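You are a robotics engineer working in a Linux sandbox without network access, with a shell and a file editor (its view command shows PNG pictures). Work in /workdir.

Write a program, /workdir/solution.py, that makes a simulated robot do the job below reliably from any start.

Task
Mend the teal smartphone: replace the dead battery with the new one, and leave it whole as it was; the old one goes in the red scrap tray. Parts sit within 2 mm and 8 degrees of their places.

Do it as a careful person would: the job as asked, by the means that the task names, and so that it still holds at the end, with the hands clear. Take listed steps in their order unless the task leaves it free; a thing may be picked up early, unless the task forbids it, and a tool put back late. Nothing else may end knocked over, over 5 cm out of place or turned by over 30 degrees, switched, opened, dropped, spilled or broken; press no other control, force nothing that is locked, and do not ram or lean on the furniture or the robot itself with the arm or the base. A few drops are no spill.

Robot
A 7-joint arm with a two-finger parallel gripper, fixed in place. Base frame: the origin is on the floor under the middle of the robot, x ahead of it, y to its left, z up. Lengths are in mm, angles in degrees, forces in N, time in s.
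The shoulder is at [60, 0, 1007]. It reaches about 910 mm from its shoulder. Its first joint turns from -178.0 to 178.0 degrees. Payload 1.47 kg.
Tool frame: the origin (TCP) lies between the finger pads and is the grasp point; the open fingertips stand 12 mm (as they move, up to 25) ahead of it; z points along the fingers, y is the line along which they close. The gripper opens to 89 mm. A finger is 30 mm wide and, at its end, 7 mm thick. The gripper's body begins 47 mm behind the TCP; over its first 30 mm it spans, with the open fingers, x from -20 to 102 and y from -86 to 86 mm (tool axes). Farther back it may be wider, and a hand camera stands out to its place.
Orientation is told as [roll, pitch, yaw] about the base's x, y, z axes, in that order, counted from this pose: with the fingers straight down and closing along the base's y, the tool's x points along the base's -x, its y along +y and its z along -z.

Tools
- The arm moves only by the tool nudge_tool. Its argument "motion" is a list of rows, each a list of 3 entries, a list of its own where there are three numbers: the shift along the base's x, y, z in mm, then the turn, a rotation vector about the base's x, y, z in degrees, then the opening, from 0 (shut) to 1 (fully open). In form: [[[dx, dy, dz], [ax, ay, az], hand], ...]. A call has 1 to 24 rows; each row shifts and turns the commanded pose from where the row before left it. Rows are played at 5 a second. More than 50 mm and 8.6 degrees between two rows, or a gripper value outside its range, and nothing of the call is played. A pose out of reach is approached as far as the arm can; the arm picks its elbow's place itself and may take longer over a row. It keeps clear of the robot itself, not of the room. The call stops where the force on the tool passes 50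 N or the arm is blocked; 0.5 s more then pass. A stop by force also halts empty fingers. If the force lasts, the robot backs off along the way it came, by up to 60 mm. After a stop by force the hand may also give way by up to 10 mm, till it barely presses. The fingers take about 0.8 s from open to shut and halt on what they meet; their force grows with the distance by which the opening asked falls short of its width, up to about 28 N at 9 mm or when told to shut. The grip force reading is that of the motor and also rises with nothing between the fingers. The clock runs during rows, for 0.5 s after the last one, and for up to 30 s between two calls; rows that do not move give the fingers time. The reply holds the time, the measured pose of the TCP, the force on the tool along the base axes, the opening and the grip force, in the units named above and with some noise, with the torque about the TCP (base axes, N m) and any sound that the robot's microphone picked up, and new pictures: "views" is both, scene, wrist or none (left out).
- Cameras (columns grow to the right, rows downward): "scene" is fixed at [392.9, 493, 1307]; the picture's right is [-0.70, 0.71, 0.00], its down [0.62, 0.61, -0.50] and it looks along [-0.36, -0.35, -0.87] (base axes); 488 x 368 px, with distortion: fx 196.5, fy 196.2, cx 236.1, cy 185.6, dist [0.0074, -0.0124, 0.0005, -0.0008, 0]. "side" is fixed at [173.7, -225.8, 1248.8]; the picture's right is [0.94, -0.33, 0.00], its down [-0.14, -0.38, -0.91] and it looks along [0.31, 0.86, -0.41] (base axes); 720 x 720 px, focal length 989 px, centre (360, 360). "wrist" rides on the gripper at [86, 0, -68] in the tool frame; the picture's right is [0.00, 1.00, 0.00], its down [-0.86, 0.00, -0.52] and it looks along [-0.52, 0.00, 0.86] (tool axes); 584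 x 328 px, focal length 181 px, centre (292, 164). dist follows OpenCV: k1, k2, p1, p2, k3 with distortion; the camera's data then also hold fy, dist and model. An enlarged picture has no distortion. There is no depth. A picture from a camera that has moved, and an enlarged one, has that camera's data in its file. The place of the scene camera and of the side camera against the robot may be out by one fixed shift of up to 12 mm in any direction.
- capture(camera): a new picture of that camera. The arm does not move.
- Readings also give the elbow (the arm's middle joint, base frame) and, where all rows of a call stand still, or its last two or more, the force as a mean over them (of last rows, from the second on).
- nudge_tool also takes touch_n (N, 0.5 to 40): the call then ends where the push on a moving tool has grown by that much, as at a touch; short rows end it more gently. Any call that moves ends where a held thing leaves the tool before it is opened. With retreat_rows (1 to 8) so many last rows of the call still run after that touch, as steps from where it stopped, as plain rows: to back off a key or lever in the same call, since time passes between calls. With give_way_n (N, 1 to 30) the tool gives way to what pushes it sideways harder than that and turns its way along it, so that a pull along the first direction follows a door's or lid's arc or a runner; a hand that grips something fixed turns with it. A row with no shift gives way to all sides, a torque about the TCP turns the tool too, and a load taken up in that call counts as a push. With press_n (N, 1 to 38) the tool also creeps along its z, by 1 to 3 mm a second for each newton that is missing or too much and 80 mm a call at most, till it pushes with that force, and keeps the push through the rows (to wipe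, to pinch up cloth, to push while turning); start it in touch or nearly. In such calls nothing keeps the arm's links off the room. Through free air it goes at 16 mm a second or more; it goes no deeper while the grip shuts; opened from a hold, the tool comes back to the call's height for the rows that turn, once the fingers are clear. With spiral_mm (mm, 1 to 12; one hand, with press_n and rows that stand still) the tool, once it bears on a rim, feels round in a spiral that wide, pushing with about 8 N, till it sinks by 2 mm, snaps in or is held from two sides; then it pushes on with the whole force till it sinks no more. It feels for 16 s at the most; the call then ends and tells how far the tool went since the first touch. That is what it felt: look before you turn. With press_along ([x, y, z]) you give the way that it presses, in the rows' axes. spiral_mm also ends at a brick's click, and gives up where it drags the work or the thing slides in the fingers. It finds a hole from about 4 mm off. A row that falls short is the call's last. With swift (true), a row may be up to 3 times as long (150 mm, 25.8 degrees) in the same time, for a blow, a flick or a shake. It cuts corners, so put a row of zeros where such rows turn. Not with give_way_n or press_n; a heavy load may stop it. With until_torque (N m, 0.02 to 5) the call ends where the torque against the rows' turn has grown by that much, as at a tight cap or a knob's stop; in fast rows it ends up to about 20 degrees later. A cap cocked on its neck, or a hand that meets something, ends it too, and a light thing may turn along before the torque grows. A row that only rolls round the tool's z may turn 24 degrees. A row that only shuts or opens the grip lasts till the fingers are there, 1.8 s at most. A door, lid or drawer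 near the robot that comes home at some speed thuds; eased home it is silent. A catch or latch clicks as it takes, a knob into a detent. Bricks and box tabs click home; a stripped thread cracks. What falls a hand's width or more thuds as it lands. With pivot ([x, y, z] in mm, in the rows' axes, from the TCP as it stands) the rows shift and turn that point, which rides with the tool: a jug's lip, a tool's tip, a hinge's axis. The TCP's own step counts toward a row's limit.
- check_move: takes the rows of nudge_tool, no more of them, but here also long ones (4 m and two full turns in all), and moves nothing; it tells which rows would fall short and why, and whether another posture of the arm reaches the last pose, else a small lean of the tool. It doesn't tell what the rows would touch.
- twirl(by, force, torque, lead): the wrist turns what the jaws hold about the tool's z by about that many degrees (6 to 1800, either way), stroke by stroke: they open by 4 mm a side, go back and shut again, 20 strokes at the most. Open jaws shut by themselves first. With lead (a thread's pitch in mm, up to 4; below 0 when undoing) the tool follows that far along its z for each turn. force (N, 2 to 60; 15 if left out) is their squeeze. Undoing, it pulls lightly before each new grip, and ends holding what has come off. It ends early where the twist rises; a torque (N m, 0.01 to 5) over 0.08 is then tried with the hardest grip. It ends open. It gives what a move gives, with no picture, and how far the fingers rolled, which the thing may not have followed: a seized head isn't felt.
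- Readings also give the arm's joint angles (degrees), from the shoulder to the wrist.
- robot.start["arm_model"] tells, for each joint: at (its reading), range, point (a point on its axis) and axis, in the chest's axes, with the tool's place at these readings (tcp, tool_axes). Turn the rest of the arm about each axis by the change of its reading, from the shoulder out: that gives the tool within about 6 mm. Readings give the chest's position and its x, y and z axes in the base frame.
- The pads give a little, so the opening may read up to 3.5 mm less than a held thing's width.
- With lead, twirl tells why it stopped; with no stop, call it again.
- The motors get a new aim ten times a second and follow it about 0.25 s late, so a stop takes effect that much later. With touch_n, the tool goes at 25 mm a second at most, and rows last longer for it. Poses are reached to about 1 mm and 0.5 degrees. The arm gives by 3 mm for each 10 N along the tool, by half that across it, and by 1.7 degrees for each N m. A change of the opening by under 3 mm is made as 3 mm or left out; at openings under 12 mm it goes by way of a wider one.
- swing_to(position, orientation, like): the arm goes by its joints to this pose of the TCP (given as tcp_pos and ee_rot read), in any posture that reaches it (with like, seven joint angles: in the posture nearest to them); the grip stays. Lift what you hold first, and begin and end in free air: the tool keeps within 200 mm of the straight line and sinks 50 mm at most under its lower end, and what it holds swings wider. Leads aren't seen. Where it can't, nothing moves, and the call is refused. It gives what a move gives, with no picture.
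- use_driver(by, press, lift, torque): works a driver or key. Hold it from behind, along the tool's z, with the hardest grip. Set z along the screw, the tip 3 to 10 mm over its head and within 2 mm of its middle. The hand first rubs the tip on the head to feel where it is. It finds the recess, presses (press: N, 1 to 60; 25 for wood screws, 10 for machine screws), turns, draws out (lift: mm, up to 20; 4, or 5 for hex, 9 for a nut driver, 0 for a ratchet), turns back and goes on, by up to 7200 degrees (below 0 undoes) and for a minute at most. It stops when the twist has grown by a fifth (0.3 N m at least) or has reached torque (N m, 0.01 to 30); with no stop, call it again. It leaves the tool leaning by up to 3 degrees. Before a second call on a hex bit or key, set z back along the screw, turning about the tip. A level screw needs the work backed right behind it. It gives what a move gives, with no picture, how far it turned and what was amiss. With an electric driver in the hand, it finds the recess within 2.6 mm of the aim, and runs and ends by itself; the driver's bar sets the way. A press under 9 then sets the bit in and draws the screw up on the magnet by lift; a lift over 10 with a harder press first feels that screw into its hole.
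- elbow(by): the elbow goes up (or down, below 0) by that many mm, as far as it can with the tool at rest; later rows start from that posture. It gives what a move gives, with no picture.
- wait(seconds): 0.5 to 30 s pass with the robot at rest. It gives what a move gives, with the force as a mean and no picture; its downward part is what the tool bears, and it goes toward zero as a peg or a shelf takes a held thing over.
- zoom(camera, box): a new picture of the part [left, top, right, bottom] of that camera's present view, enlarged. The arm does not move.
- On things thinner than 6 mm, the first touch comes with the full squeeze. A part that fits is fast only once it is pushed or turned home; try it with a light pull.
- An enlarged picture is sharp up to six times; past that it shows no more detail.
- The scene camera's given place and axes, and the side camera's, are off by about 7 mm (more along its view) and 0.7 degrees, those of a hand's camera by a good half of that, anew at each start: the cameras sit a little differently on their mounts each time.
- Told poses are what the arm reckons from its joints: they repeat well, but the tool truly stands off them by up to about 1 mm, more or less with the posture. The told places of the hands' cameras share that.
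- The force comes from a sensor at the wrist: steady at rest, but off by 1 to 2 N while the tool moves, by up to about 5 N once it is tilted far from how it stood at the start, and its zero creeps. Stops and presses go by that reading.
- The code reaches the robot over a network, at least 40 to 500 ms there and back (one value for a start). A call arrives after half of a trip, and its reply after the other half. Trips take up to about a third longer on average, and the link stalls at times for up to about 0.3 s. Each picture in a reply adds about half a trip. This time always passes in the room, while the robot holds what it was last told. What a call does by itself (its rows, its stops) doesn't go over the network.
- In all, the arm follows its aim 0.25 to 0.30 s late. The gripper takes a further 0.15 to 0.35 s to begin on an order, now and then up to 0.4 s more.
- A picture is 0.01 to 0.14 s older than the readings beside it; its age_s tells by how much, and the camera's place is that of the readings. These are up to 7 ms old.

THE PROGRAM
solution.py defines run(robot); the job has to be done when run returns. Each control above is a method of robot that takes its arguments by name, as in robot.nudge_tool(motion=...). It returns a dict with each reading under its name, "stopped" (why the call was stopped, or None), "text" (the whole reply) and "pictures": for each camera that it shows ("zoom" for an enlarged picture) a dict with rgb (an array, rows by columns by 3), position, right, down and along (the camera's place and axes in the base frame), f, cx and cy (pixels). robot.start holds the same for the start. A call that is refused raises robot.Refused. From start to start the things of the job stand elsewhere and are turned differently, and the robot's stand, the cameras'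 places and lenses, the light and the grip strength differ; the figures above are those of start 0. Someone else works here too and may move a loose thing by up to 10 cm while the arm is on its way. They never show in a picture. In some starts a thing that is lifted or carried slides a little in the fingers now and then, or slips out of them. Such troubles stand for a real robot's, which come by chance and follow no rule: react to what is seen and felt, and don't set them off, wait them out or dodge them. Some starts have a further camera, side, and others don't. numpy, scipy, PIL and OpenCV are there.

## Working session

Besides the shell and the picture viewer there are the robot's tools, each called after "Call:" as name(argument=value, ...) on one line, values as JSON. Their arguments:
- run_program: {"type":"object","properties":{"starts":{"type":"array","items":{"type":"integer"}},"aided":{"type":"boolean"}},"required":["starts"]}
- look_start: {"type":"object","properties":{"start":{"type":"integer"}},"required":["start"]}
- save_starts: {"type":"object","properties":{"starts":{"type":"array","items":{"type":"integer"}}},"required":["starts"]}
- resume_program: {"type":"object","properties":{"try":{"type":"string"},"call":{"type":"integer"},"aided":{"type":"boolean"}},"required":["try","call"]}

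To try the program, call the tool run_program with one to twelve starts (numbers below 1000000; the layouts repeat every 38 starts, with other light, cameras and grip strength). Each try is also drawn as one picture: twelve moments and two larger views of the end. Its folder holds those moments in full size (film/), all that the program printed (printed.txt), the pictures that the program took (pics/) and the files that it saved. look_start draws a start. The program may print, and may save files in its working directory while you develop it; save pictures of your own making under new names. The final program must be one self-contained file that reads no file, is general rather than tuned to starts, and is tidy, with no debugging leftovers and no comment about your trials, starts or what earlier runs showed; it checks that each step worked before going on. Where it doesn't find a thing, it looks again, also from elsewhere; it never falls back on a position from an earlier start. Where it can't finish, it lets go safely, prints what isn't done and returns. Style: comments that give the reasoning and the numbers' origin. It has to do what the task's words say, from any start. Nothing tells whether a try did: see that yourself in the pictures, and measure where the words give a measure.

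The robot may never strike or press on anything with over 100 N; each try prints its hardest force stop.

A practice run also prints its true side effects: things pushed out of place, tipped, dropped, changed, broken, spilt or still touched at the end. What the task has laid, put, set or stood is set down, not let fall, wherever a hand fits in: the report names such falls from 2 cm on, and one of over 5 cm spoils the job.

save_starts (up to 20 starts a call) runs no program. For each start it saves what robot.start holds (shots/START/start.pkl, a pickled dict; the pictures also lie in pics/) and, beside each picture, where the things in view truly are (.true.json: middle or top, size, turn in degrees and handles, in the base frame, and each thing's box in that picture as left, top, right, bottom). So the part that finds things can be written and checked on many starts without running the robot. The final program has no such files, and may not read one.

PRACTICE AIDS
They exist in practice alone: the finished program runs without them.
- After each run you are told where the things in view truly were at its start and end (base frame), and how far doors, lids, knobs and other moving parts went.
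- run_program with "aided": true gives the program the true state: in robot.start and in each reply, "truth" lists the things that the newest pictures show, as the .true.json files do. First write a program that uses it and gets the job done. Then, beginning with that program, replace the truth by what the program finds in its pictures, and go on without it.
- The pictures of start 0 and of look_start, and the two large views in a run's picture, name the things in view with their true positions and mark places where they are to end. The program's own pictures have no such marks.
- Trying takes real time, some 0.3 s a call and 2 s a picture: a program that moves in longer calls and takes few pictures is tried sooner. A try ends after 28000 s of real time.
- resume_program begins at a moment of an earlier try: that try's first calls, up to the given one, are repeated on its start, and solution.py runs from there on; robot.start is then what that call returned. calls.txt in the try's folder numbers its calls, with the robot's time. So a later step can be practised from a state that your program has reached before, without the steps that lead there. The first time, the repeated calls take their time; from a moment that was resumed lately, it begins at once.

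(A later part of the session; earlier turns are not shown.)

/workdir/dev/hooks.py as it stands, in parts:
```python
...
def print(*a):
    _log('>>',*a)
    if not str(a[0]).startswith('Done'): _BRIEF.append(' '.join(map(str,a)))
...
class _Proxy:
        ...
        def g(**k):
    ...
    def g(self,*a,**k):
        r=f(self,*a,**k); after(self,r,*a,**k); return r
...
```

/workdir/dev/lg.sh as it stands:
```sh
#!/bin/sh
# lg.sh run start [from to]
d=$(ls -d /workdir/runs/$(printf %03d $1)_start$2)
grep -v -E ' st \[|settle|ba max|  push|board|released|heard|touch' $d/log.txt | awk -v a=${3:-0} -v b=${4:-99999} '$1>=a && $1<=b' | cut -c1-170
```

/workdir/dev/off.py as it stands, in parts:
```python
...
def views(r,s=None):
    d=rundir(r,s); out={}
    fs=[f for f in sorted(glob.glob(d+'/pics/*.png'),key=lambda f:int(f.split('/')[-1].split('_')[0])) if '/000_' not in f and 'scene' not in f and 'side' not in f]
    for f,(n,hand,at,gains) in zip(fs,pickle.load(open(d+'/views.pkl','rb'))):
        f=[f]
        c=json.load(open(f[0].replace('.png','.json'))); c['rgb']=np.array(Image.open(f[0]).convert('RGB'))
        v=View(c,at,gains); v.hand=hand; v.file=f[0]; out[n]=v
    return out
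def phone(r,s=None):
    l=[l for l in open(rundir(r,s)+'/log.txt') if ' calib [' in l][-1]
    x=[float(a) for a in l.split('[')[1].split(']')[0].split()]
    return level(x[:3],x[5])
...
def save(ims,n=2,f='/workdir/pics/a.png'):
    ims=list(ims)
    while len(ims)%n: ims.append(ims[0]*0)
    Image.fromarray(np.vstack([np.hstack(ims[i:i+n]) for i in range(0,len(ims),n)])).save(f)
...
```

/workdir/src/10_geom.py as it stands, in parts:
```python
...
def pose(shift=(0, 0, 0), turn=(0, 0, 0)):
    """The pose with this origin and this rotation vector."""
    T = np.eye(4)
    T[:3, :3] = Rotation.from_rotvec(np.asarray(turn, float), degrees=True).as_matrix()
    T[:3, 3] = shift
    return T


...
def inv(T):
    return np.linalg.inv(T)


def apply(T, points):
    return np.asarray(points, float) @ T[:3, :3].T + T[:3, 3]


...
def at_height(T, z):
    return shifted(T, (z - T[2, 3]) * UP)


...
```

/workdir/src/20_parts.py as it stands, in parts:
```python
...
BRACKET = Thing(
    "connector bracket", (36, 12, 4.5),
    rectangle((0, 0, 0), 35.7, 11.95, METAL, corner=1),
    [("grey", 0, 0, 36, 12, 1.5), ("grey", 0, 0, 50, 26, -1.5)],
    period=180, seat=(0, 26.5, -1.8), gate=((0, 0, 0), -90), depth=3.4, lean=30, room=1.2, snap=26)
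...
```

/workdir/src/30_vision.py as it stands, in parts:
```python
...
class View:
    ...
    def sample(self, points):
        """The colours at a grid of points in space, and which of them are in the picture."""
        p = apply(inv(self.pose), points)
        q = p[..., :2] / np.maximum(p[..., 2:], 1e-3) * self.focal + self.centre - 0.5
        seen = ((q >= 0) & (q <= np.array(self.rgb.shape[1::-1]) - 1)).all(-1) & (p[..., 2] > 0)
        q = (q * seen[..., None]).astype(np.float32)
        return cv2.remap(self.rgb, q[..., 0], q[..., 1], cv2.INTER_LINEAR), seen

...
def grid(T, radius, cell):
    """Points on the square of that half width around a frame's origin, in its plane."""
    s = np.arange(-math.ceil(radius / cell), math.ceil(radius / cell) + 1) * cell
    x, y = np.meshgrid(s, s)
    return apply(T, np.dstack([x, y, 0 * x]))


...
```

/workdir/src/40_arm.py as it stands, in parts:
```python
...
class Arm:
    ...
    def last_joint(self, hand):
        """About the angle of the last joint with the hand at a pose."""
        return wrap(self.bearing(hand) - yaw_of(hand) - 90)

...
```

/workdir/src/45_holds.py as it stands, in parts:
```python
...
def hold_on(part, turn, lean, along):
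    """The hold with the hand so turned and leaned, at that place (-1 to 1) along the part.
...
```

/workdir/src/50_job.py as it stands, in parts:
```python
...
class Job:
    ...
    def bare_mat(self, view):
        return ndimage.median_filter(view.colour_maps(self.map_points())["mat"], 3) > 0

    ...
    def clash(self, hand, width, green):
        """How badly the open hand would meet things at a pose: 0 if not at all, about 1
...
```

Call:
run_program(starts=[14,1,2,5,17,18], aided=true)

```text
start 14: the program ran to its end; ended at 323 s after 255 calls; force stops 0; side effects: none; picture: runs/032_start14/film.png
truly, at the start (base frame, mm): new battery middle [431.0, 366.0, 754.0], turned 66.0 degrees; smartphone cover middle [424.0, 509.0, 775.0], turned 45.0 degrees; red scrap tray top [272.0, 442.0, 744.0], turned 45.0 degrees; scrap tray middle [272.0, 442.0, 752.0], turned 45.0 degrees; battery rest middle [437.0, 363.0, 746.0], turned 66.0 degrees; smartphone leaflet middle [229.0, 671.0, 873.0], turned 49.0 degrees; door lever middle [-200.0, 467.0, 1021.0], turned to -0.0 degrees (shut 0.0, open 40.0)
truly, at the end (base frame, mm): new battery middle [422.0, 436.0, 750.0], turned 54.0 degrees; coil plate middle [554.0, 464.0, 743.0], turned 60.0 degrees; connector bracket middle [373.0, 414.0, 742.0], turned -105.0 degrees; smartphone cover middle [333.0, 318.0, 744.0], turned 45.0 degrees; dead battery middle [273.0, 443.0, 746.0], turned -45.0 degrees; red scrap tray top [272.0, 442.0, 744.0], turned 45.0 degrees; battery rest middle [437.0, 363.0, 746.0], turned 66.0 degrees; scrap tray middle [272.0, 442.0, 752.0], turned 45.0 degrees; smartphone leaflet middle [229.0, 671.0, 873.0], turned 49.0 degrees; polishing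 cloth middle [652.0, 760.0, 758.0], its own corners [[708.0, 748.0, 741.0], [695.0, 827.0, 751.0], [525.0, 755.0, 741.0], [667.0, 699.0, 741.0]], 24% lying open
truly, parts that move: door lever turns from 0 (shut) to 40 (open) degrees: -0 at the start, -0 to -0 on the way, -0 at the end
[drop cover out 37] | Setback (take off the cover): it slipped out of the fingers | [drop new bat in 59] | Setback (fit the new battery): it slipped out of the fingers | Setback (fit the new battery): there is no free place on the mat | Setback (fit the new battery): there is no free place on the mat | Setback (fit the new battery): there is no free place on the mat | Setback (fit the new battery): there is no free place on the mat | Setback (fit the new battery): there is no free place on the mat | Setback (fit the new battery): there is no free place on the mat | Setback (fit the new battery): there is no free place on the mat | Not done: fit the new battery; refit the connector bracket; r cpu 24

start 1: the program ran to its end; ended at 1037 s after 674 calls; force stops 0; side effects: none; picture: runs/032_start1/film.png
truly, at the start (base frame, mm): new battery middle [348.0, 428.0, 754.0], turned 60.0 degrees; smartphone cover middle [353.0, 580.0, 775.0], turned 45.0 degrees; red scrap tray top [228.0, 550.0, 744.0], turned -42.0 degrees; door lever middle [-271.0, 538.0, 1021.0], turned to -0.0 degrees (shut 0.0, open 40.0); scrap tray middle [228.0, 550.0, 752.0], turned -42.0 degrees
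truly, at the end (base frame, mm): new battery middle [357.0, 576.0, 773.0], turned 45.0 degrees; coil plate middle [490.0, 547.0, 743.0], turned 60.0 degrees; connector bracket middle [316.0, 527.0, 742.0], turned -21.0 degrees; smartphone cover middle [271.0, 357.0, 744.0], turned 45.0 degrees; dead battery middle [231.0, 557.0, 746.0], turned -41.0 degrees; red scrap tray top [226.0, 551.0, 744.0], turned -41.0 degrees; scrap tray middle [226.0, 551.0, 752.0], turned -41.0 degrees; battery rest middle [354.0, 425.0, 746.0], turned 60.0 degrees; smartphone leaflet middle [228.0, 833.0, 873.0], turned 49.0 degrees; polishing cloth middle [582.0, 831.0, 758.0], its own corners [[637.0, 819.0, 741.0], [625.0, 898.0, 751.0], [454.0, 826.0, 741.0], [596.0, 770.0, 741.0]], 24% lying open
truly, parts that move: door lever turns from 0 (shut) to 40 (open) degrees: -0 at the start, -0 to -0 on the way, -0 at the end
[drop coil pl out 34] | Setback (take out the coil plate): it slipped out of the fingers | Setback (take out the coil plate): it slipped out of the fingers | [drop new bat in 73] | Setback (fit the new battery): it slipped out of the fingers | [drop connect in 74] | Setback (refit the connector bracket): it slipped out of the fingers | Setback (refit the connector bracket): the fingers do not get down beside it | Setback (refit the connector bracket): the fingers do not get down beside it | Setback (refit the connector bracket): something is in the fingers' way | Setback (refit the connector bracket): something is in the fingers' way | Setback (refit the connector bracket): the fingers do no cpu 174

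start 2: the program ran to its end; ended at 697 s after 551 calls; force stops 0; side effects: none; picture: runs/032_start2/film.png
truly, at the start (base frame, mm): new battery middle [277.0, 384.0, 754.0], turned 78.0 degrees; smartphone cover middle [318.0, 545.0, 775.0], turned 45.0 degrees; red scrap tray top [166.0, 477.0, 744.0], turned 45.0 degrees; door lever middle [-307.0, 502.0, 1021.0], turned to -0.0 degrees (shut 0.0, open 40.0); scrap tray middle [166.0, 477.0, 752.0], turned 45.0 degrees; door middle [-511.0, 298.0, 999.0], turned to 0.0 degrees (shut 0.0, open 100.0)
truly, at the end (base frame, mm): new battery middle [322.0, 541.0, 773.0], turned 45.0 degrees; smartphone cover middle [318.0, 545.0, 775.0], turned 45.0 degrees; dead battery middle [167.0, 479.0, 746.0], turned -45.0 degrees; red scrap tray top [166.0, 477.0, 744.0], turned 45.0 degrees; scrap tray middle [166.0, 477.0, 752.0], turned 45.0 degrees; battery rest middle [284.0, 383.0, 746.0], turned 78.0 degrees; smartphone leaflet middle [175.0, 771.0, 873.0], turned 41.0 degrees; polishing cloth middle [546.0, 795.0, 758.0], its own corners [[602.0, 783.0, 741.0], [589.0, 862.0, 751.0], [419.0, 791.0, 741.0], [561.0, 734.0, 741.0]], 24% lying open
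truly, parts that move: door lever turns from 0 (shut) to 40 (open) degrees: -0 at the start, -0 to -0 on the way, -0 at the end; door turns from 0 (shut) to 100 (open) degrees: 0 at the start, 0 to 0 on the way, 0 at the end
[drop cover out 41] | Setback (take off the cover): it slipped out of the fingers | [drop dead ba out 60] | Setback (put the dead battery in the scrap tray): it slipped out of the fingers | [drop new bat in 59] | Setback (fit the new battery): it slipped out of the fingers | Setback (fit the new battery): the fingers did not close on it cpu 25

start 5: the program ran to its end; ended at 529 s after 369 calls; force stops 0; side effects: none; picture: runs/032_start5/film.png
truly, at the start (base frame, mm): new battery middle [317.0, 319.0, 754.0], turned 59.0 degrees; smartphone cover middle [353.0, 509.0, 775.0], turned 45.0 degrees; red scrap tray top [201.0, 442.0, 744.0], turned 45.0 degrees; scrap tray middle [201.0, 442.0, 752.0], turned 45.0 degrees; battery rest middle [323.0, 316.0, 746.0], turned 59.0 degrees; smartphone leaflet middle [198.0, 722.0, 873.0], turned 49.0 degrees
truly, at the end (base frame, mm): new battery middle [358.0, 505.0, 773.0], turned 45.0 degrees; coil plate middle [326.0, 414.0, 743.0], turned 46.0 degrees; connector bracket middle [452.0, 634.0, 742.0], turned -81.0 degrees; smartphone cover middle [492.0, 535.0, 744.0], turned 15.0 degrees; dead battery middle [202.0, 443.0, 746.0], turned -45.0 degrees; red scrap tray top [201.0, 442.0, 744.0], turned 45.0 degrees; polishing cloth middle [582.0, 760.0, 758.0], its own corners [[637.0, 748.0, 741.0], [625.0, 827.0, 751.0], [454.0, 755.0, 741.0], [596.0, 699.0, 741.0]], 24% lying open; smartphone leaflet middle [198.0, 722.0, 873.0], turned 49.0 degrees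; scrap tray middle [201.0, 442.0, 752.0], turned 45.0 degrees; battery rest middle [323.0, 316.0, 746.0], turned 59.0 degrees
[drop cover out 54] | Setback (take off the cover): it slipped out of the fingers | Setback (take out the coil plate): the fingers did not close on it | Setback (refit the connector bracket): the fingers did not close on it | Setback (refit the connector bracket): the arm does not reach that far | Setback (refit the connector bracket): the arm does not reach that far | Setback (refit the connector bracket): the arm does not reach that far | Setback (refit the connector bracket): the arm does not reach that far | Setback (refit the connector bracket): the arm does not reach that far | Setback (refit the connector bracket): the arm does not reach that far | Setback (refit the connector bracket cpu 76

start 17: the program ran to its end; ended at 1223 s after 830 calls; force stops 0; side effects: none; picture: runs/032_start17/film.png
truly, at the start (base frame, mm): new battery middle [303.0, 425.0, 754.0], turned 32.0 degrees; smartphone cover middle [283.0, 580.0, 775.0], turned 45.0 degrees; red scrap tray top [131.0, 513.0, 744.0], turned 45.0 degrees; door lever middle [-342.0, 538.0, 1021.0], turned to -0.0 degrees (shut 0.0, open 40.0); scrap tray middle [131.0, 513.0, 752.0], turned 45.0 degrees; smartphone leaflet middle [88.0, 710.0, 873.0], turned 45.0 degrees
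truly, at the end (base frame, mm): new battery middle [299.0, 423.0, 754.0], turned 31.0 degrees; coil plate middle [237.0, 479.0, 743.0], turned 45.0 degrees; connector bracket middle [317.0, 558.0, 778.0], turned -70.0 degrees; smartphone cover middle [410.0, 606.0, 744.0], turned 45.0 degrees; dead battery middle [287.0, 576.0, 773.0], turned 45.0 degrees; red scrap tray top [131.0, 513.0, 744.0], turned 45.0 degrees; smartphone leaflet middle [86.0, 712.0, 873.0], turned 44.0 degrees; scrap tray middle [131.0, 513.0, 752.0], turned 45.0 degrees; battery rest middle [308.0, 421.0, 746.0], turned 33.0 degrees; polishing cloth middle [511.0, 831.0, 758.0], its own corners [[567.0, 819.0, 741.0], [554.0, 898.0, 751.0], [384.0, 826.0, 741.0], [526.0, 770.0, 741.0]], 24% lying open
truly, parts that move: door lever turns from 0 (shut) to 40 (open) degrees: -0 at the start, -0 to -0 on the way, -0 at the end
[drop cover out 28] | Setback (take off the cover): it slipped out of the fingers | [drop connect out 68] | Setback (take out the connector bracket): it slipped out of the fingers | Setback (take out the connector bracket): it is not to be seen | Setback (take out the connector bracket): something is in the fingers' way | Setback (take out the connector bracket): the fingers did not close on it | Setback (take out the connector bracket): the arm does not reach that far | Setback (take out the connector bracket): the fingers did not close on it | Setback (take out the connector bracket): the fingers did not close on it | Setback (take out the connector bracket): the arm does not reach that fa cpu 209

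start 18: the program ran to its end; ended at 291 s after 216 calls; force stops 0; side effects: swap dead is still touched; picture: runs/032_start18/film.png
truly, at the start (base frame, mm): new battery middle [422.0, 427.0, 754.0], turned 14.0 degrees; smartphone cover middle [424.0, 580.0, 775.0], turned 45.0 degrees; red scrap tray top [272.0, 513.0, 744.0], turned 45.0 degrees; scrap tray middle [272.0, 513.0, 752.0], turned 45.0 degrees; battery rest middle [424.0, 420.0, 746.0], turned 14.0 degrees
truly, at the end (base frame, mm): new battery middle [422.0, 427.0, 754.0], turned 14.0 degrees; coil plate middle [524.0, 481.0, 743.0], turned 45.0 degrees; connector bracket middle [378.0, 491.0, 742.0], turned 41.0 degrees; smartphone cover middle [334.0, 371.0, 744.0], turned 45.0 degrees; dead battery middle [369.0, 540.0, 747.0], turned 45.0 degrees; red scrap tray top [262.0, 517.0, 744.0], turned 50.0 degrees; scrap tray middle [262.0, 517.0, 752.0], turned 50.0 degrees; battery rest middle [424.0, 420.0, 746.0], turned 14.0 degrees; smartphone leaflet middle [311.0, 842.0, 873.0], turned 49.0 degrees; polishing cloth middle [652.0, 831.0, 758.0], its own corners [[708.0, 819.0, 741.0], [695.0, 898.0, 751.0], [525.0, 826.0, 741.0], [667.0, 770.0, 741.0]], 24% lying open
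[drop coil pl out 26] | Setback (take out the coil plate): it slipped out of the fingers | [drop dead ba out 60] | Setback (put the dead battery in the scrap tray): it slipped out of the fingers | Setback (put the dead battery in the scrap tray): there is no free place on the mat | Setback (put the dead battery in the scrap tray): there is no free place on the mat | Setback (put the dead battery in the scrap tray): there is no free place on the mat | Setback (put the dead battery in the scrap tray): there is no free place on the mat | Setback (put the dead battery in the scrap tray): there is no free place on the mat | Setback (put the dead battery in the scrap tray): there is no free place  cpu 34
```

```bash
cd /workdir && dev/lg.sh 32 14 230 | uniq -f2 | cut -c1-150; echo; dev/lg.sh 32 18 200 | uniq -f2| cut -c1-150; echo; dev/lg.sh 32 5 | uniq -f2| grep -v tray | cut -c1-190
```

```text
   230 #188 tray True [-154.31   58.57  -14.01   -0.02    0.02    0.1 ] (0.63, 0.78, 6, 0.36)
   231 #190 grip dead battery [ 0.01 -0.2  -0.52  0.13 -0.01  0.06] [0.84] 42.1
   243 #199 sight dead battery [-160.41   58.18  -30.45    0.01   -0.02  -90.32] q0.96  n 2 T[-154, 59, -33] y-90 t0
   243 #199 >> Done: put the dead battery in the scrap tray
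   251 #206 tray True [-154.77   59.27  -14.     -0.02    0.01    0.54] (1.0, 1.0, 6, 0.5)
   259 #213 sight new battery [ -94.13 -112.67  -22.46    0.07   -0.     21.14] q0.97  n 18 T[-96, -107, -25] y21 t0
   270 #222 picked new battery [ 0.07  0.58 -0.34  0.07 -0.01 -0.08] 42.1
   273 #224 DROP new battery in [-41. -55.   9.   1.  -0.   9.]
   277 #226 >> Setback (fit the new battery): it slipped out of the fingers
   285 #234 tray True [-154.95   59.29  -14.     -0.02    0.01    0.69] (1.0, 1.0, 6, 0.5)
   288 #239 sight new battery [-52.47 -57.26 -27.21  -0.64  -8.02   8.79] q0.96  n 18 T[-53, -51, -29] y9 t8
   288 #240 tray True [-249.13 -217.11  -14.      0.01    0.01   -0.32] (0.55, 0.55, 6, 0.27)
   288 #240 HOLD new battery turn 270 [-0.  0.] cost 3.0 slope 8
   305 #251 picked new battery [ 0.02 -0.04 -0.12 -0.07 -0.04 -0.03] 71.3
   305 #251 >> Setback (fit the new battery): there is no free place on the mat
   305 #251 >> Not done: fit the new battery; refit the connector bracket; refit the coil plate; refit the cover
   305 #251 >> Setback (stand clear): there is no free place on the mat

   202 #161 sight connector bracket [-94.89 -28.09 -34.49  -0.    -0.     0.17] q1.00  n 2 T[-95, -27, -37] y0 t0
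   202 #161 >> Done: take out the connector bracket
   210 #169 tray True [-154.14   59.85  -14.      0.01   -0.01   -0.35] (1.0, 1.0, 6, 0.68)
   212 #171 sight dead battery [  0.5  -12.53  -3.55  -0.04   0.    -0.07] q0.80  n 2 T[0, -4, -6] y0 t0
   226 #182 picked dead battery [ 0.81  0.7  -0.63  0.06 -0.2  -0.13] 42.0
   229 #184 DROP dead battery out [-54.  13.  10.   0.  -0. -31.]
   233 #186 >> Setback (put the dead battery in the scrap tray): it slipped out of the fingers
   241 #194 tray True [-153.97   59.41  -14.     -0.      0.      0.06] (1.0, 1.0, 6, 0.63)
   253 #199 sight dead battery [-66.26  11.14 -29.91   0.1  -11.11  -6.34] q0.77  n 284 T[-65, 20, -32] y-6 t11
   253 #200 tray True [-154.     59.65  -13.99   -0.01    0.01    0.09] (1.0, 1.0, 6, 0.53)
   253 #200 HOLD dead battery turn 90 [10. 15.] cost 3.2 slope 4
   279 #215 picked dead battery [ 0.1   0.35  0.29  0.16 -0.07  0.27] 70.9
   279 #215 >> Setback (put the dead battery in the scrap tray): there is no free place on the mat
   279 #215 >> Not done: put the dead battery in the scrap tray; fit the new battery; refit the connector bracket; refit the coil plate; refit the cov
   279 #215 >> Setback (stand clear): there is no free place on the mat
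   291 #216 STOP stopped in row 1: the held thing left the tool; the commanded pose is now the measured one

     1 #3   spot [352.34 507.63 781.04   0.     0.    44.41] (1.0, 1.0, 12, 0.0)
     7 #6   gains [1.16 1.25 1.33]
     7 #6   >> Done: find the phone
    30 #22  calib [353.42 509.29 779.04   0.     0.    44.86] cam [-1.57 -1.08  2.79  0.34  0.64  0.09] (0.96, 0.99, 45, 0.94)
    30 #22  >> Done: calibrate the hand camera
    41 #32  sight cover [ 0.13  0.08 -0.05  0.11  0.01  0.21] q0.95  n 2 T[0, 0, -4] y0 t0
    54 #42  picked cover [ 0.11  0.68 -0.48 -0.19  0.11 -0.04] 59.2
    54 #42  spot for cover [ 108. -100.  -31.    0.    0.    0.]
    57 #44  DROP cover out [  0. -53.  13.   0.   0.   0.]
    62 #47  STOP stopped in row 3: the held thing left the tool; the commanded pose is now the measured one
    62 #47  >> Setback (take off the cover): it slipped out of the fingers
    73 #58  sight cover [ 46.02 -73.77 -31.     0.     0.     0.01] q0.00  n 108 T[-9, -97, -15] y-41 t23
    83 #64  sight cover [ -8.38 -98.26 -10.67  18.29  14.86 -42.3 ] q0.88  n 74 T[-9, -97, -15] y-41 t23
    98 #75  picked cover [-0.09  0.19  0.07  0.09  0.    0.01] 58.8
    98 #75  spot for cover [116. -80. -31.   0.   0. -30.]
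   101 #78  grip cover [ 0.08 -0.18 -0.59 -0.16  0.14  0.03] [0.93] 58.8
   114 #87  sight cover [117.04 -79.8  -31.04   0.1   -0.03 -30.15] q0.92  n 2 T[116, -80, -35] y-30 t0
   114 #87  >> Done: take off the cover
   124 #97  sight coil plate [  0.63 -17.21  -1.89  -0.02  -0.01   0.87] q0.48  n 74 T[1, -15, -3] y1 t4
   131 #101 sight coil plate [  -5.02 -328.64  -33.      0.      0.      3.14] q0.00  n 38 T[1, -15, -3] y1 t4
   135 #104 sight coil plate [  -5.07 -309.2    -9.      0.      0.     -2.86] q0.00  n 38 T[1, -15, -3] y1 t4
   140 #107 sight coil plate [ -47.86 -305.41   -9.      0.      0.     87.14] q0.00  n 38 T[1, -15, -3] y1 t4
   146 #110 sight coil plate [ 25.13  60.34 -33.     0.     0.     3.14] q0.00  n 38 T[1, -15, -3] y1 t4
   152 #113 sight coil plate [-112.03 -303.63   -9.      0.      0.     87.14] q0.00  n 38 T[1, -15, -3] y1 t4
   184 #127 sight coil plate [  -0.39  -13.39    2.7    -5.45    3.26 -178.2 ] q0.75  n 222 T[1, -15, -3] y1 t4
   190 #130 sight coil plate [-155.33  -93.72  -33.      0.      0.      9.14] q0.00  n 8 T[1, -15, -3] y1 t4
   197 #133 sight coil plate [-262.56   16.85   -9.      0.      0.     99.14] q0.00  n 38 T[1, -15, -3] y1 t4
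   212 #139 sight coil plate [  1.   -15.42  -0.54  -3.02   2.21 -91.78] q0.62  n 148 T[1, -15, -3] y1 t4
   228 #147 >> Setback (take out the coil plate): the fingers did not close on it
   243 #158 sight coil plate [  1.32 -15.74  -0.61  -2.99   2.15 -92.39] q0.61  n 70 T[1, -15, -4] y0 t4
   243 #159 HOLD coil plate turn 90 [-14.   0.] cost 3.2 slope 3
   266 #175 picked coil plate [ 0.42 -0.33 -2.03 -0.05 -0.27 -0.56] 48.4
   266 #175 spot for coil plate [-88. -48. -33.   0.   0. -90.]
   288 #188 sight coil plate [ -87.    -48.11  -33.23    0.18   -0.19 -178.84] q0.93  n 11 T[-87, -48, -36] y1 t0
   288 #188 >> Done: take out the coil plate
   301 #197 sight connector bracket [-0.15 26.53 -1.79  0.01 -0.   -0.25] q0.92  n 2 T[-1, 27, -4] y0 t0
   312 #205 picked connector bracket [-0.11 -0.04 -0.38 -0.09 -0.09 -0.24] 36.0
   312 #205 spot for connector bracket [ 84.   28.  -34.5   0.    0.  -90. ]
   318 #209 grip connector bracket [-0.06  0.12 -0.38 -0.19 -0.09 -0.27] (0.71, 0.71, 31, 0.0) 36.0
   333 #219 sight connector bracket [ 84.22  27.96 -34.5    0.01  -0.01 -90.04] q1.00  n 2 T[84, 28, -37] y-90 t0
   333 #219 >> Done: take out the connector bracket
   346 #229 sight dead battery [  0.04 -12.16  -3.63  -0.04   0.01   0.01] q0.78  n 142 T[0, -5, -6] y0 t0
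   370 #245 picked dead battery [-0.2   0.38 -0.51  0.26  0.21  0.07] 42.0
   376 #250 grip dead battery [ 0.03 -0.26 -0.56  0.35  0.27 -0.13] [0.94] 42.0
   388 #259 sight dead battery [-160.9    59.36  -30.43    0.03   -0.    -89.94] q0.88  n 2 T[-154, 60, -33] y-90 t0
   407 #273 sight new battery [-158.1  -115.53  -22.37    0.1    -0.02   13.76] q0.97  n 18 T[-160, -109, -25] y14 t0
   417 #280 picked new battery [-0.12  0.25 -0.45  0.2  -0.13 -0.08] 42.0
   422 #285 grip new battery [ 0.01 -0.41 -0.64  0.58 -0.39 -0.05] [0.83] 42.0
   448 #308 sight new battery [ -0.25 -12.7   -3.57  -0.06  -0.04   0.12] q0.94  n 2 T[0, -6, -6] y0 t0
   458 #315 >> Done: fit the new battery
   471 #325 sight connector bracket [ 84.2   28.43 -34.49   0.02  -0.02 -90.04] q1.00  n 2 T[84, 28, -37] y-90 t0
   488 #338 >> Setback (refit the connector bracket): the fingers did not close on it
   505 #351 sight connector bracket [ 84.2   28.43 -34.49   0.02  -0.02 -90.04] q0.00  n 38 T[158, 19, -37] y-126 t0
   512 #355 sight connector bracket [158.05  19.1  -34.5   -0.01   0.01  54.17] q1.00  n 2 T[158, 19, -37] y-126 t0
   512 #356 HOLD connector bracket turn 90 [ -8. -15.] cost 3.2 slope 15
   519 #358 REACH out of reach, approached as far as the arm can: row 16 (row 16: the arm is stretched; short by 2.0 mm and 6.0 degrees) [67.5, 76.0, -27.3, 23.2, 15.2, 7
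   519 #358 >> Setback (refit the connector bracket): the arm does not reach that far
   520 #359 REACH out of reach, approached as far as the arm can: row 1 (row 1: the arm is stretched; short by 0.0 mm and 6.0 degrees) [67.5, 76.0, -27.4, 23.3, 15.2, 77.
   520 #359 >> Setback (refit the connector bracket): the arm does not reach that far
   520 #360 REACH out of reach, approached as far as the arm can: row 1 (row 1: the arm is stretched; short by 1.0 mm and 6.0 degrees) [66.1, 73.1, -17.8, 27.4, 6.5, 75.4
   520 #360 >> Setback (refit the connector bracket): the arm does not reach that far
   521 #361 REACH out of reach, approached as far as the arm can: row 1 (row 1: the arm is stretched; short by 1.0 mm and 5.0 degrees) [65.0, 74.4, -16.3, 24.4, 6.3, 77.2
   521 #361 >> Setback (refit the connector bracket): the arm does not reach that far
   522 #362 REACH out of reach, approached as far as the arm can: row 1 (row 1: the arm is stretched; short by 1.0 mm and 5.0 degrees) [65.2, 73.0, -16.1, 27.0, 6.7, 76.3
   522 #362 >> Setback (refit the connector bracket): the arm does not reach that far
   523 #363 REACH out of reach, approached as far as the arm can: row 1 (row 1: the arm is stretched; short by 0.0 mm and 4.0 degrees) [64.1, 75.5, -15.5, 22.0, 6.9, 78.6
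   523 #363 >> Setback (refit the connector bracket): the arm does not reach that far
   524 #364 REACH out of reach, approached as far as the arm can: row 1 (row 1: the arm is stretched; short by 1.0 mm and 4.0 degrees) [64.1, 75.1, -15.3, 22.6, 6.9, 78.8
   524 #364 >> Setback (refit the connector bracket): the arm does not reach that far
   524 #364 >> Not done: refit the connector bracket; refit the coil plate; refit the cover
   525 #365 REACH out of reach, approached as far as the arm can: row 2 (row 2: the arm is stretched; short by 28.0 mm and 0.0 degrees) [63.8, 71.0, -12.0, 25.7, 3.4, 79.
   525 #365 >> Setback (stand clear): the arm does not reach that far
   526 #366 REACH out of reach, approached as far as the arm can: row 1 (row 1: the arm is stretched; short by 10.0 mm and 0.0 degrees) [63.3, 72.0, -11.9, 21.0, 3.4, 83.
   526 #366 >> Setback (stand clear): the arm does not reach that far
   527 #367 REACH out of reach, approached as far as the arm can: row 1 (row 1: the arm is stretched; short by 25.0 mm and 0.0 degrees) [63.5, 70.0, -11.9, 22.6, 3.3, 83.
   527 #367 >> Setback (stand clear): the arm does not reach that far
   528 #368 REACH out of reach, approached as far as the arm can: row 1 (row 1: the arm is stretched; short by 13.0 mm and 0.0 degrees) [63.5, 69.1, -11.8, 22.3, 3.1, 84.
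   528 #368 >> Setback (stand clear): the arm does not reach that far
   529 #369 >> Done: stand clear
```

```bash
cd /workdir && cat > dev/mapv.py <<'E'
exec(open('/workdir/dev/off.py').read())
def topview(v,ph,R=300):
    P=grid(at_height(ph,ph[2,3]-39),R,1); rgb,seen=v.sample(P)
    im=(np.clip(rgb,0,255)*seen[...,None]).astype(np.uint8)
    d=np.linalg.norm(P[...,:2]-(60,0),axis=-1); im[abs(d-700)<.7]=(255,255,0)
    for k in range(0,2*R+1,50): im[k,::4]=255; im[::4,k]=255
    return im[::-1]
if __name__=='__main__':
    ims=[]
    for a in sys.argv[1:]:
        r,s,n=map(int,a.split(','))
        V=views(r,s); ks=[k for k in V if k<=n and V[k].focal<250][-1]
        ims.append(topview(V[ks],phone(r,s))); print(a,ks)
    save(ims)
E
python3 dev/mapv.py 32,14,230 32,14,234 32,18,189 32,18,194
```

```text
32,14,230 230
32,14,234 234
32,18,189 169
32,18,194 194
```

View /workdir/pics/a.png

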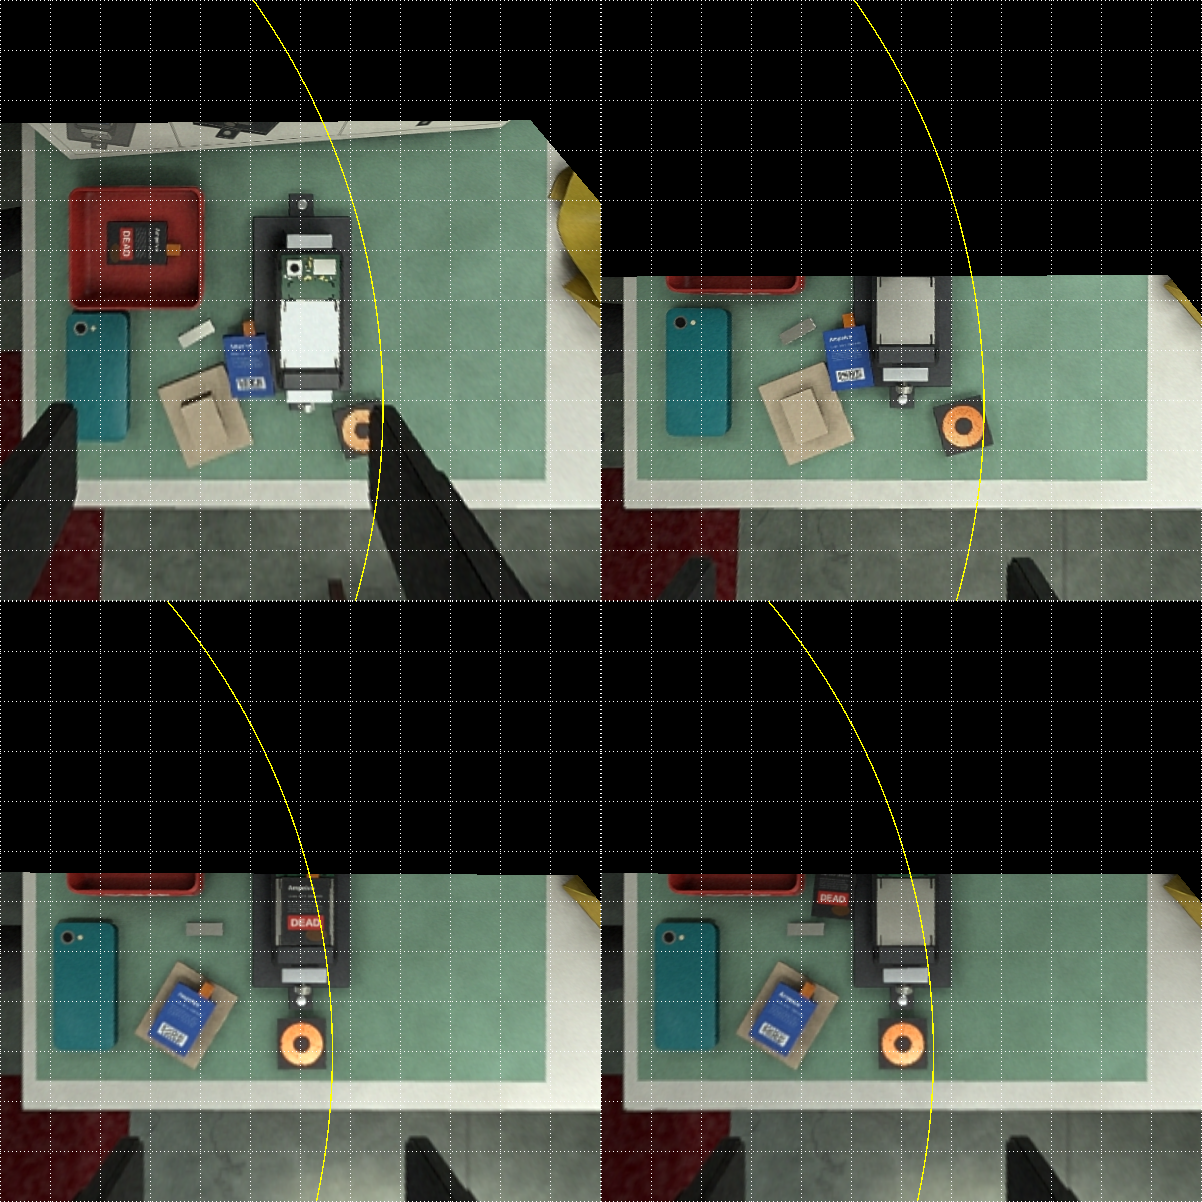

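```bash
cd /workdir && dev/lg.sh 32 1 100 | uniq -f2 | grep -v -E "tray|q0.00" | cut -c1-150; echo; dev/lg.sh 32 17 170| uniq -f2| grep -v -E "tray|q0.00" | cut -c1-150 | head -50; echo; dev/lg.sh 32 2 300 460| uniq -f2| grep -v tray | cut -c1-150
```

```text
   103 #83  picked coil plate [-0.25 -0.51  0.06  0.01  0.02  0.01] 48.0
   103 #83  spot for coil plate [  60. -124.  -33.    0.    0.   15.]
   107 #86  DROP coil plate out [ 16. -43.  11.   0.   0.   4.]
   110 #88  >> Setback (take out the coil plate): it slipped out of the fingers
   126 #102 sight coil plate [ 51.82 -35.61 -29.47   8.02   7.09  87.69] q0.54  n 148 T[51, -34, -32] y-11 t10
   166 #120 sight coil plate [ 50.58 -35.07 -28.08  16.34  -1.71 168.24] q0.64  n 132 T[51, -34, -32] y-11 t10
   210 #142 sight coil plate [ 52.04 -34.48 -27.81   1.31   9.84  -9.52] q0.57  n 130 T[51, -34, -32] y-11 t10
   220 #147 sight coil plate [ 51.92 -35.63 -29.68   7.58   7.49  87.63] q0.58  n 132 T[51, -34, -32] y-11 t10
   235 #154 sight coil plate [ 51.84 -35.33 -29.33   1.09  10.94 -11.05] q0.62  n 132 T[51, -34, -32] y-11 t10
   267 #169 sight coil plate [ 50.81 -35.53 -28.69  15.55  -1.49 168.07] q0.71  n 120 T[51, -34, -32] y-11 t10
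   318 #188 sight coil plate [ 50.93 -35.43 -28.74  15.63  -1.47 168.17] q0.74  n 46 T[51, -34, -32] y-11 t10
   318 #189 HOLD coil plate turn 90 [-0. 15.] cost 3.5 slope 4
   339 #202 picked coil plate [-0.09 -0.12 -0.55  0.05 -0.02  0.08] 49.9
   339 #202 spot for coil plate [  72. -120.  -33.   -0.   -0. -165.]
   340 #203 STOP stopped in row 3: the held thing left the tool; the commanded pose is now the measured one
   340 #203 >> Setback (take out the coil plate): it slipped out of the fingers
   364 #218 sight coil plate [ 58.   -27.36 -28.27  16.57  -1.64 169.8 ] q0.72  n 112 T[57, -27, -32] y-9 t10
   396 #234 sight coil plate [ 57.71 -27.57 -28.35  16.5   -1.2  169.76] q0.68  n 148 T[57, -27, -32] y-9 t10
   426 #248 sight coil plate [ 58.87 -26.53 -28.27   1.07   9.99  -9.19] q0.57  n 128 T[57, -27, -32] y-9 t10
   445 #254 sight coil plate [ 57.9  -27.5  -28.06  16.76  -1.75 169.73] q0.70  n 114 T[57, -27, -32] y-9 t10
   489 #272 sight coil plate [ 58.03 -26.98 -28.32  16.6   -1.53 169.75] q0.73  n 38 T[57, -27, -32] y-9 t10
   489 #273 HOLD coil plate turn 90 [-0. 15.] cost 3.5 slope 4
   513 #290 picked coil plate [-0.05 -0.49 -0.16  0.12 -0.08  0.11] 49.9
   513 #290 spot for coil plate [  72. -120.  -33.   -0.   -0. -165.]
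   532 #302 sight coil plate [  72.73 -120.18  -33.07   -0.02   -0.08 -165.03] q1.00  n 2 T[73, -120, -36] y15 t0
   532 #302 >> Done: take out the coil plate
   544 #311 sight connector bracket [-0.46 26.76 -1.78 -0.01  0.    0.03] q0.92  n 2 T[-1, 27, -4] y0 t0
   563 #329 picked connector bracket [ 0.1   0.5  -0.17 -0.01  0.09  0.01] 36.0
   563 #329 spot for connector bracket [-96.  -28.  -34.5   0.    0.   -0. ]
   571 #333 grip connector bracket [ 0.2   0.39  0.   -0.24  0.05 -0.2 ] (0.79, 0.79, 31, 0.08) 36.0
   586 #343 sight connector bracket [-95.95 -27.85 -34.48  -0.01  -0.    -0.1 ] q1.00  n 2 T[-96, -28, -37] y0 t0
   586 #343 >> Done: take out the connector bracket
   595 #352 sight dead battery [ -0.23 -12.89  -3.59  -0.03  -0.    -0.04] q0.75  n 142 T[-1, -6, -6] y0 t0
   614 #364 picked dead battery [ 0.   -0.19 -0.18 -0.03  0.1  -0.01] 42.0
   619 #369 grip dead battery [ 0.23 -0.46 -0.57 -0.02  0.03 -0.02] [0.84] 42.0
   631 #378 sight dead battery [-110.14   66.83  -30.41    0.04   -0.02  -87.21] q0.77  n 142 T[-104, 68, -33] y-87 t0
   651 #391 sight new battery [-109.47 -109.5   -21.43    0.     -0.03   15.31] q0.91  n 18 T[-112, -104, -25] y15 t0
   665 #402 picked new battery [ 0.56  0.38 -0.22 -0.1  -0.13  0.04] 42.0
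   667 #404 DROP new battery in [-54. -61.   9.   0.  -0.   8.]
   671 #406 >> Setback (fit the new battery): it slipped out of the fingers
   683 #419 sight new battery [-65.51 -59.65 -29.57  -1.86 -10.03  15.79] q0.88  n 18 T[-68, -53, -32] y16 t10
   683 #420 HOLD new battery turn 270 [-0.  0.] cost 3.0 slope 10
   705 #436 picked new battery [-0.02 -0.08 -0.41  0.06 -0.04  0.03] 71.2
   705 #436 spot for new battery [-216.    24.   -34.4    0.     0.    -0. ]
   723 #447 sight new battery [-215.27   23.77  -34.36   -0.09   -0.03   -0.2 ] q0.91  n 2 T[-216, 31, -37] y0 t0
   740 #461 picked new battery [-0.04 -0.15  0.15  0.11  0.27  0.03] 42.0
   745 #466 grip new battery [ 0.22 -0.29  0.04  0.07  0.12 -0.22] [0.89] 42.0
   774 #491 sight new battery [ -0.43 -12.09  -3.56  -0.1   -0.01   0.03] q0.93  n 2 T[-1, -6, -6] y0 t0
   784 #498 >> Done: fit the new battery
   799 #512 sight connector bracket [-97.32 -31.41 -34.43  -0.03   0.01  12.04] q1.00  n 4 T[-98, -31, -37] y12 t0
   814 #525 picked connector bracket [-0.23 -0.48  0.08 -0.13  0.1  -0.07] 36.0
   817 #527 DROP connector bracket in [-64. -11.  10.   0.  -0. -23.]
   821 #529 >> Setback (refit the connector bracket): it slipped out of the fingers
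   838 #544 sight connector bracket [-63.62 -11.97 -34.48  -0.01   0.01 -66.54] q1.00  n 11 T[-64, -11, -37] y-66 t0
   838 #545 HOLD connector bracket turn 90 [  6. -15.] cost 3.8 slope 15
   858 #557 >> Setback (refit the connector bracket): the fingers do not get down beside it
   871 #568 sight connector bracket [-63.94 -11.98 -34.47  -0.01   0.01 -66.7 ] q1.00  n 2 T[-64, -11, -37] y-66 t0
   871 #569 HOLD connector bracket turn 90 [-7. 45.] cost 3.8 slope 45
   888 #579 >> Setback (refit the connector bracket): the fingers do not get down beside it
   902 #590 sight connector bracket [-63.93 -11.89 -34.45  -0.02   0.01 -66.67] q1.00  n 2 T[-64, -11, -37] y-66 t0
   902 #591 HOLD connector bracket turn 270 [-14.  45.] cost 4.0 slope 45
   916 #596 >> Setback (refit the connector bracket): something is in the fingers' way
   934 #608 sight connector bracket [-63.81 -12.16 -34.44  -0.03   0.02 -66.42] q0.84  n 2 T[-64, -11, -37] y-66 t0
   934 #609 HOLD connector bracket turn 90 [-14.  60.] cost 4.0 slope 60
   948 #614 >> Setback (refit the connector bracket): something is in the fingers' way
   963 #625 sight connector bracket [-63.79 -11.87 -34.42  -0.04   0.02 -66.82] q1.00  n 2 T[-64, -11, -37] y-66 t0
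   963 #626 HOLD connector bracket turn 90 [ -0. -30.] cost 3.5 slope 30
   979 #635 >> Setback (refit the connector bracket): the fingers do not get down beside it
   993 #646 sight connector bracket [-63.89 -12.2  -34.41  -0.04   0.03 -66.54] q0.82  n 2 T[-64, -11, -37] y-66 t0
   993 #647 HOLD connector bracket turn 90 [-13.  30.] cost 4.0 slope 30
  1006 #653 >> Setback (refit the connector bracket): the fingers do not get down beside it
  1020 #664 sight connector bracket [-63.84 -11.84 -34.39  -0.05   0.03 -66.47] q1.00  n 2 T[-64, -11, -37] y-66 t0
  1020 #665 HOLD connector bracket turn 270 [ 6. 45.] cost 4.2 slope 45
  1036 #673 >> Setback (refit the connector bracket): the fingers do not get down beside it
  1036 #673 >> Not done: refit the connector bracket; refit the coil plate; refit the cover
  1037 #674 >> Done: stand clear

   174 #142 picked connector bracket [ 0.07  0.28  0.63  0.1   0.09 -0.13] 35.9
   174 #142 spot for connector bracket [  24.  -132.   -34.5   -0.    -0.  -150. ]
   181 #145 DROP connector bracket out [  10.  -41.   10.    0.    0. -116.]
   185 #147 >> Setback (take out the connector bracket): it slipped out of the fingers
   283 #213 sight connector bracket [-271.97 -126.58   -4.35    0.      0.     90.09] q0.63  n 114 T[9, -40, -1] y-115 t1
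   397 #282 sight connector bracket [  -0.92 -100.1   -24.01   -9.88  -40.67   11.34] q0.71  n 114 T[9, -40, -1] y-115 t1
   423 #298 sight connector bracket [ 40.52 -69.46 -10.51  33.6  -37.21  86.92] q0.45  n 114 T[9, -40, -1] y-115 t1
   423 #298 >> Setback (take out the connector bracket): it is not to be seen
   573 #395 sight connector bracket [-103.48 -148.83  -35.5     0.03   -0.    -13.24] q0.71  n 114 T[9, -40, -1] y-115 t1
   632 #434 sight connector bracket [ -97.12 -150.29  -35.03    3.98   -0.64  -13.03] q0.71  n 114 T[9, -40, -1] y-115 t1
   643 #441 >> Setback (take out the connector bracket): something is in the fingers' way
   667 #461 sight connector bracket [-108.93 -139.75   -8.68   23.72   -1.3   -14.37] q0.79  n 114 T[9, -40, -1] y-115 t1
   681 #470 >> Setback (take out the connector bracket): the fingers did not close on it
   704 #489 sight connector bracket [-104.31 -148.53  -25.94   -6.45   32.3   -16.9 ] q0.84  n 114 T[9, -40, -1] y-115 t1
   704 #490 HOLD connector bracket turn 90 [  6. -30.] cost 3.8 slope 11
   717 #493 REACH out of reach, approached as far as the arm can: row 15 (row 15: the arm would meet the robot's body; short by 0.0 mm and 4.0 degrees
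   717 #493 >> Setback (take out the connector bracket): the arm does not reach that far
   741 #509 sight connector bracket [-108.   -147.7   -35.05    3.51   -0.14  -13.86] q0.71  n 76 T[9, -40, -1] y-115 t1
   895 #613 sight connector bracket [-272.22 -146.37   -4.67    0.      0.     89.95] q0.55  n 76 T[9, -40, -1] y-115 t1
   919 #629 sight connector bracket [11.79 48.31 -1.96 -7.59 51.28 -4.96] q0.76  n 114 T[9, -40, -1] y-115 t1
   919 #630 HOLD connector bracket turn 270 [-14.  60.] cost 4.0 slope 12
   937 #640 >> Setback (take out the connector bracket): the fingers did not close on it
   961 #657 sight connector bracket [ 10.75  47.6   -3.22 -14.06 -54.1    9.17] q0.74  n 114 T[9, -40, -1] y-115 t1
  1025 #704 sight connector bracket [-281.52   25.02   -2.36    9.33   16.28   86.97] q0.45  n 114 T[9, -40, -1] y-115 t1
  1078 #738 sight connector bracket [-272.16 -122.37   -5.53    0.      0.     89.91] q0.58  n 114 T[9, -40, -1] y-115 t1
  1119 #763 sight connector bracket [-272.26 -151.21   -1.45   -0.     -0.     89.95] q0.58  n 76 T[9, -40, -1] y-115 t1
  1161 #789 sight connector bracket [12.17 47.8  -3.22 -9.44 52.37 -6.23] q0.76  n 114 T[9, -40, -1] y-115 t1
  1161 #790 HOLD connector bracket turn 270 [-28.  60.] cost 4.5 slope 13
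  1182 #804 >> Setback (take out the connector bracket): the fingers did not close on it
  1208 #824 sight connector bracket [ 10.6   47.64  -3.94  -9.08 -53.79   7.44] q0.79  n 114 T[9, -40, -1] y-115 t1
  1208 #825 HOLD connector bracket turn 90 [-12.   0.] cost 3.2 slope 55
  1222 #829 REACH out of reach, approached as far as the arm can: row 2 (row 2: the arm would meet the robot's body; short by 0.0 mm and 8.0 degrees) 
  1222 #829 >> Setback (take out the connector bracket): the arm does not reach that far
  1223 #830 >> Done: stand clear

   302 #234 sight dead battery [-159.97   59.82  -30.42    0.02   -0.02  -89.92] q0.87  n 2 T[-153, 61, -33] y-90 t0
   316 #247 sight new battery [-139.15  -89.94  -22.18    0.16    0.     33.47] q0.97  n 18 T[-143, -84, -25] y33 t0
   327 #254 picked new battery [ 0.18  0.03 -0.26  0.05  0.06 -0.1 ] 41.9
   330 #256 DROP new battery in [-52. -41.   9.   0.   0.  12.]
   333 #258 >> Setback (fit the new battery): it slipped out of the fingers
   347 #272 sight new battery [-62.01 -44.9  -29.93   0.03 -13.57  -0.41] q0.96  n 18 T[-61, -38, -32] y0 t14
   347 #273 HOLD new battery turn 270 [-10. -15.] cost 3.2 slope 1
   369 #289 >> Setback (fit the new battery): the fingers did not close on it
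   380 #300 sight new battery [-61.87 -38.15 -29.9    0.17 -13.4   -2.1 ] q0.88  n 16 T[-61, -32, -31] y-2 t13
   380 #301 HOLD new battery turn 90 [-13.   0.] cost 3.2 slope 13
   398 #312 picked new battery [ 0.53 -0.31 -0.53 -0.23 -0.1  -0.23] 71.0
   398 #312 spot for new battery [  36.  -140.   -34.4   -0.    -0.   -90. ]
   420 #325 sight new battery [  36.7  -140.36  -34.42    0.01   -0.01  -89.53] q0.97  n 2 T[44, -140, -37] y-90 t0
   433 #334 picked new battery [ 0.17 -0.52  0.2   0.22 -0.1  -0.2 ] 41.9
   439 #339 grip new battery [ 0.09 -0.82  0.04  0.75 -0.22  0.31] (0.76, 0.76, 31, 0.28) 41.9
```

```bash
cd /workdir && cat > dev/holdv.py <<'E'
exec(open('/workdir/dev/off.py').read())
class FakeArm(Arm):
    def __init__(s): s.shoulder=np.array([60,0,1007.]); s.fallen=set()
def fakejob(r,s):
    j=Job.__new__(Job); j.arm=FakeArm(); j.phone=phone(r,s); j.tray=None; j.places={}; j.face_down=set(); j.failed=[]; return j
if __name__=='__main__':
    r,s,n=32,1,545
    j=fakejob(r,s); V=views(r,s); v=V[n]
    T=j.phone@pose([-63.62,-11.97,-34.48],[0,0,-66.54]); g=j.bare_mat(v)
    rows=[]
    for way in product(range(0,360,90),range(-45,61,15),(0,-.5,.5,-1,1)):
        h=hold_on(BRACKET,*way); rows.append((h.cost+j.clash(T@h.hand,h.width,g),way,round(j.arm.last_joint(T@h.hand))))
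    for x in sorted(rows)[:12]: print(x)
    print([ (round(x[0],1),)+x[1:] for x in rows if x[1][0]%180==0 and x[1][1] in(0,30) and abs(x[1][2])==1])
    P=grid(at_height(j.phone,j.mat)@pose((-60,-12,0)),70,.25); rgb,_=v.sample(P); im=np.clip(rgb,0,255).astype(np.uint8)
    x,y,_=apply(inv(j.phone),P).transpose(2,0,1); c=np.round(np.array([y,x])/2).astype(int)+140
    im2=im.copy(); im2[~g[c[0],c[1]]]//=3
    save([im[::-1],im2[::-1]])
E
python3 dev/holdv.py
```

```text
(np.float64(3.5), (90, 30, 0), -94)
(np.float64(3.5), (270, -30, 0), 86)
(np.float64(3.8075763998548027), (90, 45, 0), -95)
(np.float64(3.8075763998548027), (270, -45, 0), 85)
(np.float64(3.8732423507239724), (90, 30, 0.5), -94)
(np.float64(3.8732423507239724), (270, -30, -0.5), 86)
(np.float64(4.0), (90, -30, 1), -93)
(np.float64(4.0), (270, 30, -1), 87)
(np.float64(4.0), (270, 45, -0.5), 87)
(np.float64(4.003839502751001), (90, 45, 0.5), -94)
(np.float64(4.003839502751001), (270, -45, -0.5), 86)
(np.float64(4.1004807626094095), (90, -30, 0.5), -94)
[(np.float64(17.4), (0, 0, -1), -4), (np.float64(138.4), (0, 0, 1), -4), (np.float64(10.4), (0, 30, -1), -4), (np.float64(35.9), (0, 30, 1), -4), (inf, (180, 0, -1), 176), (inf, (180, 0, 1), 176), (inf, (180, 30, -1), 176), (inf, (180, 30, 1), 176)]
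```

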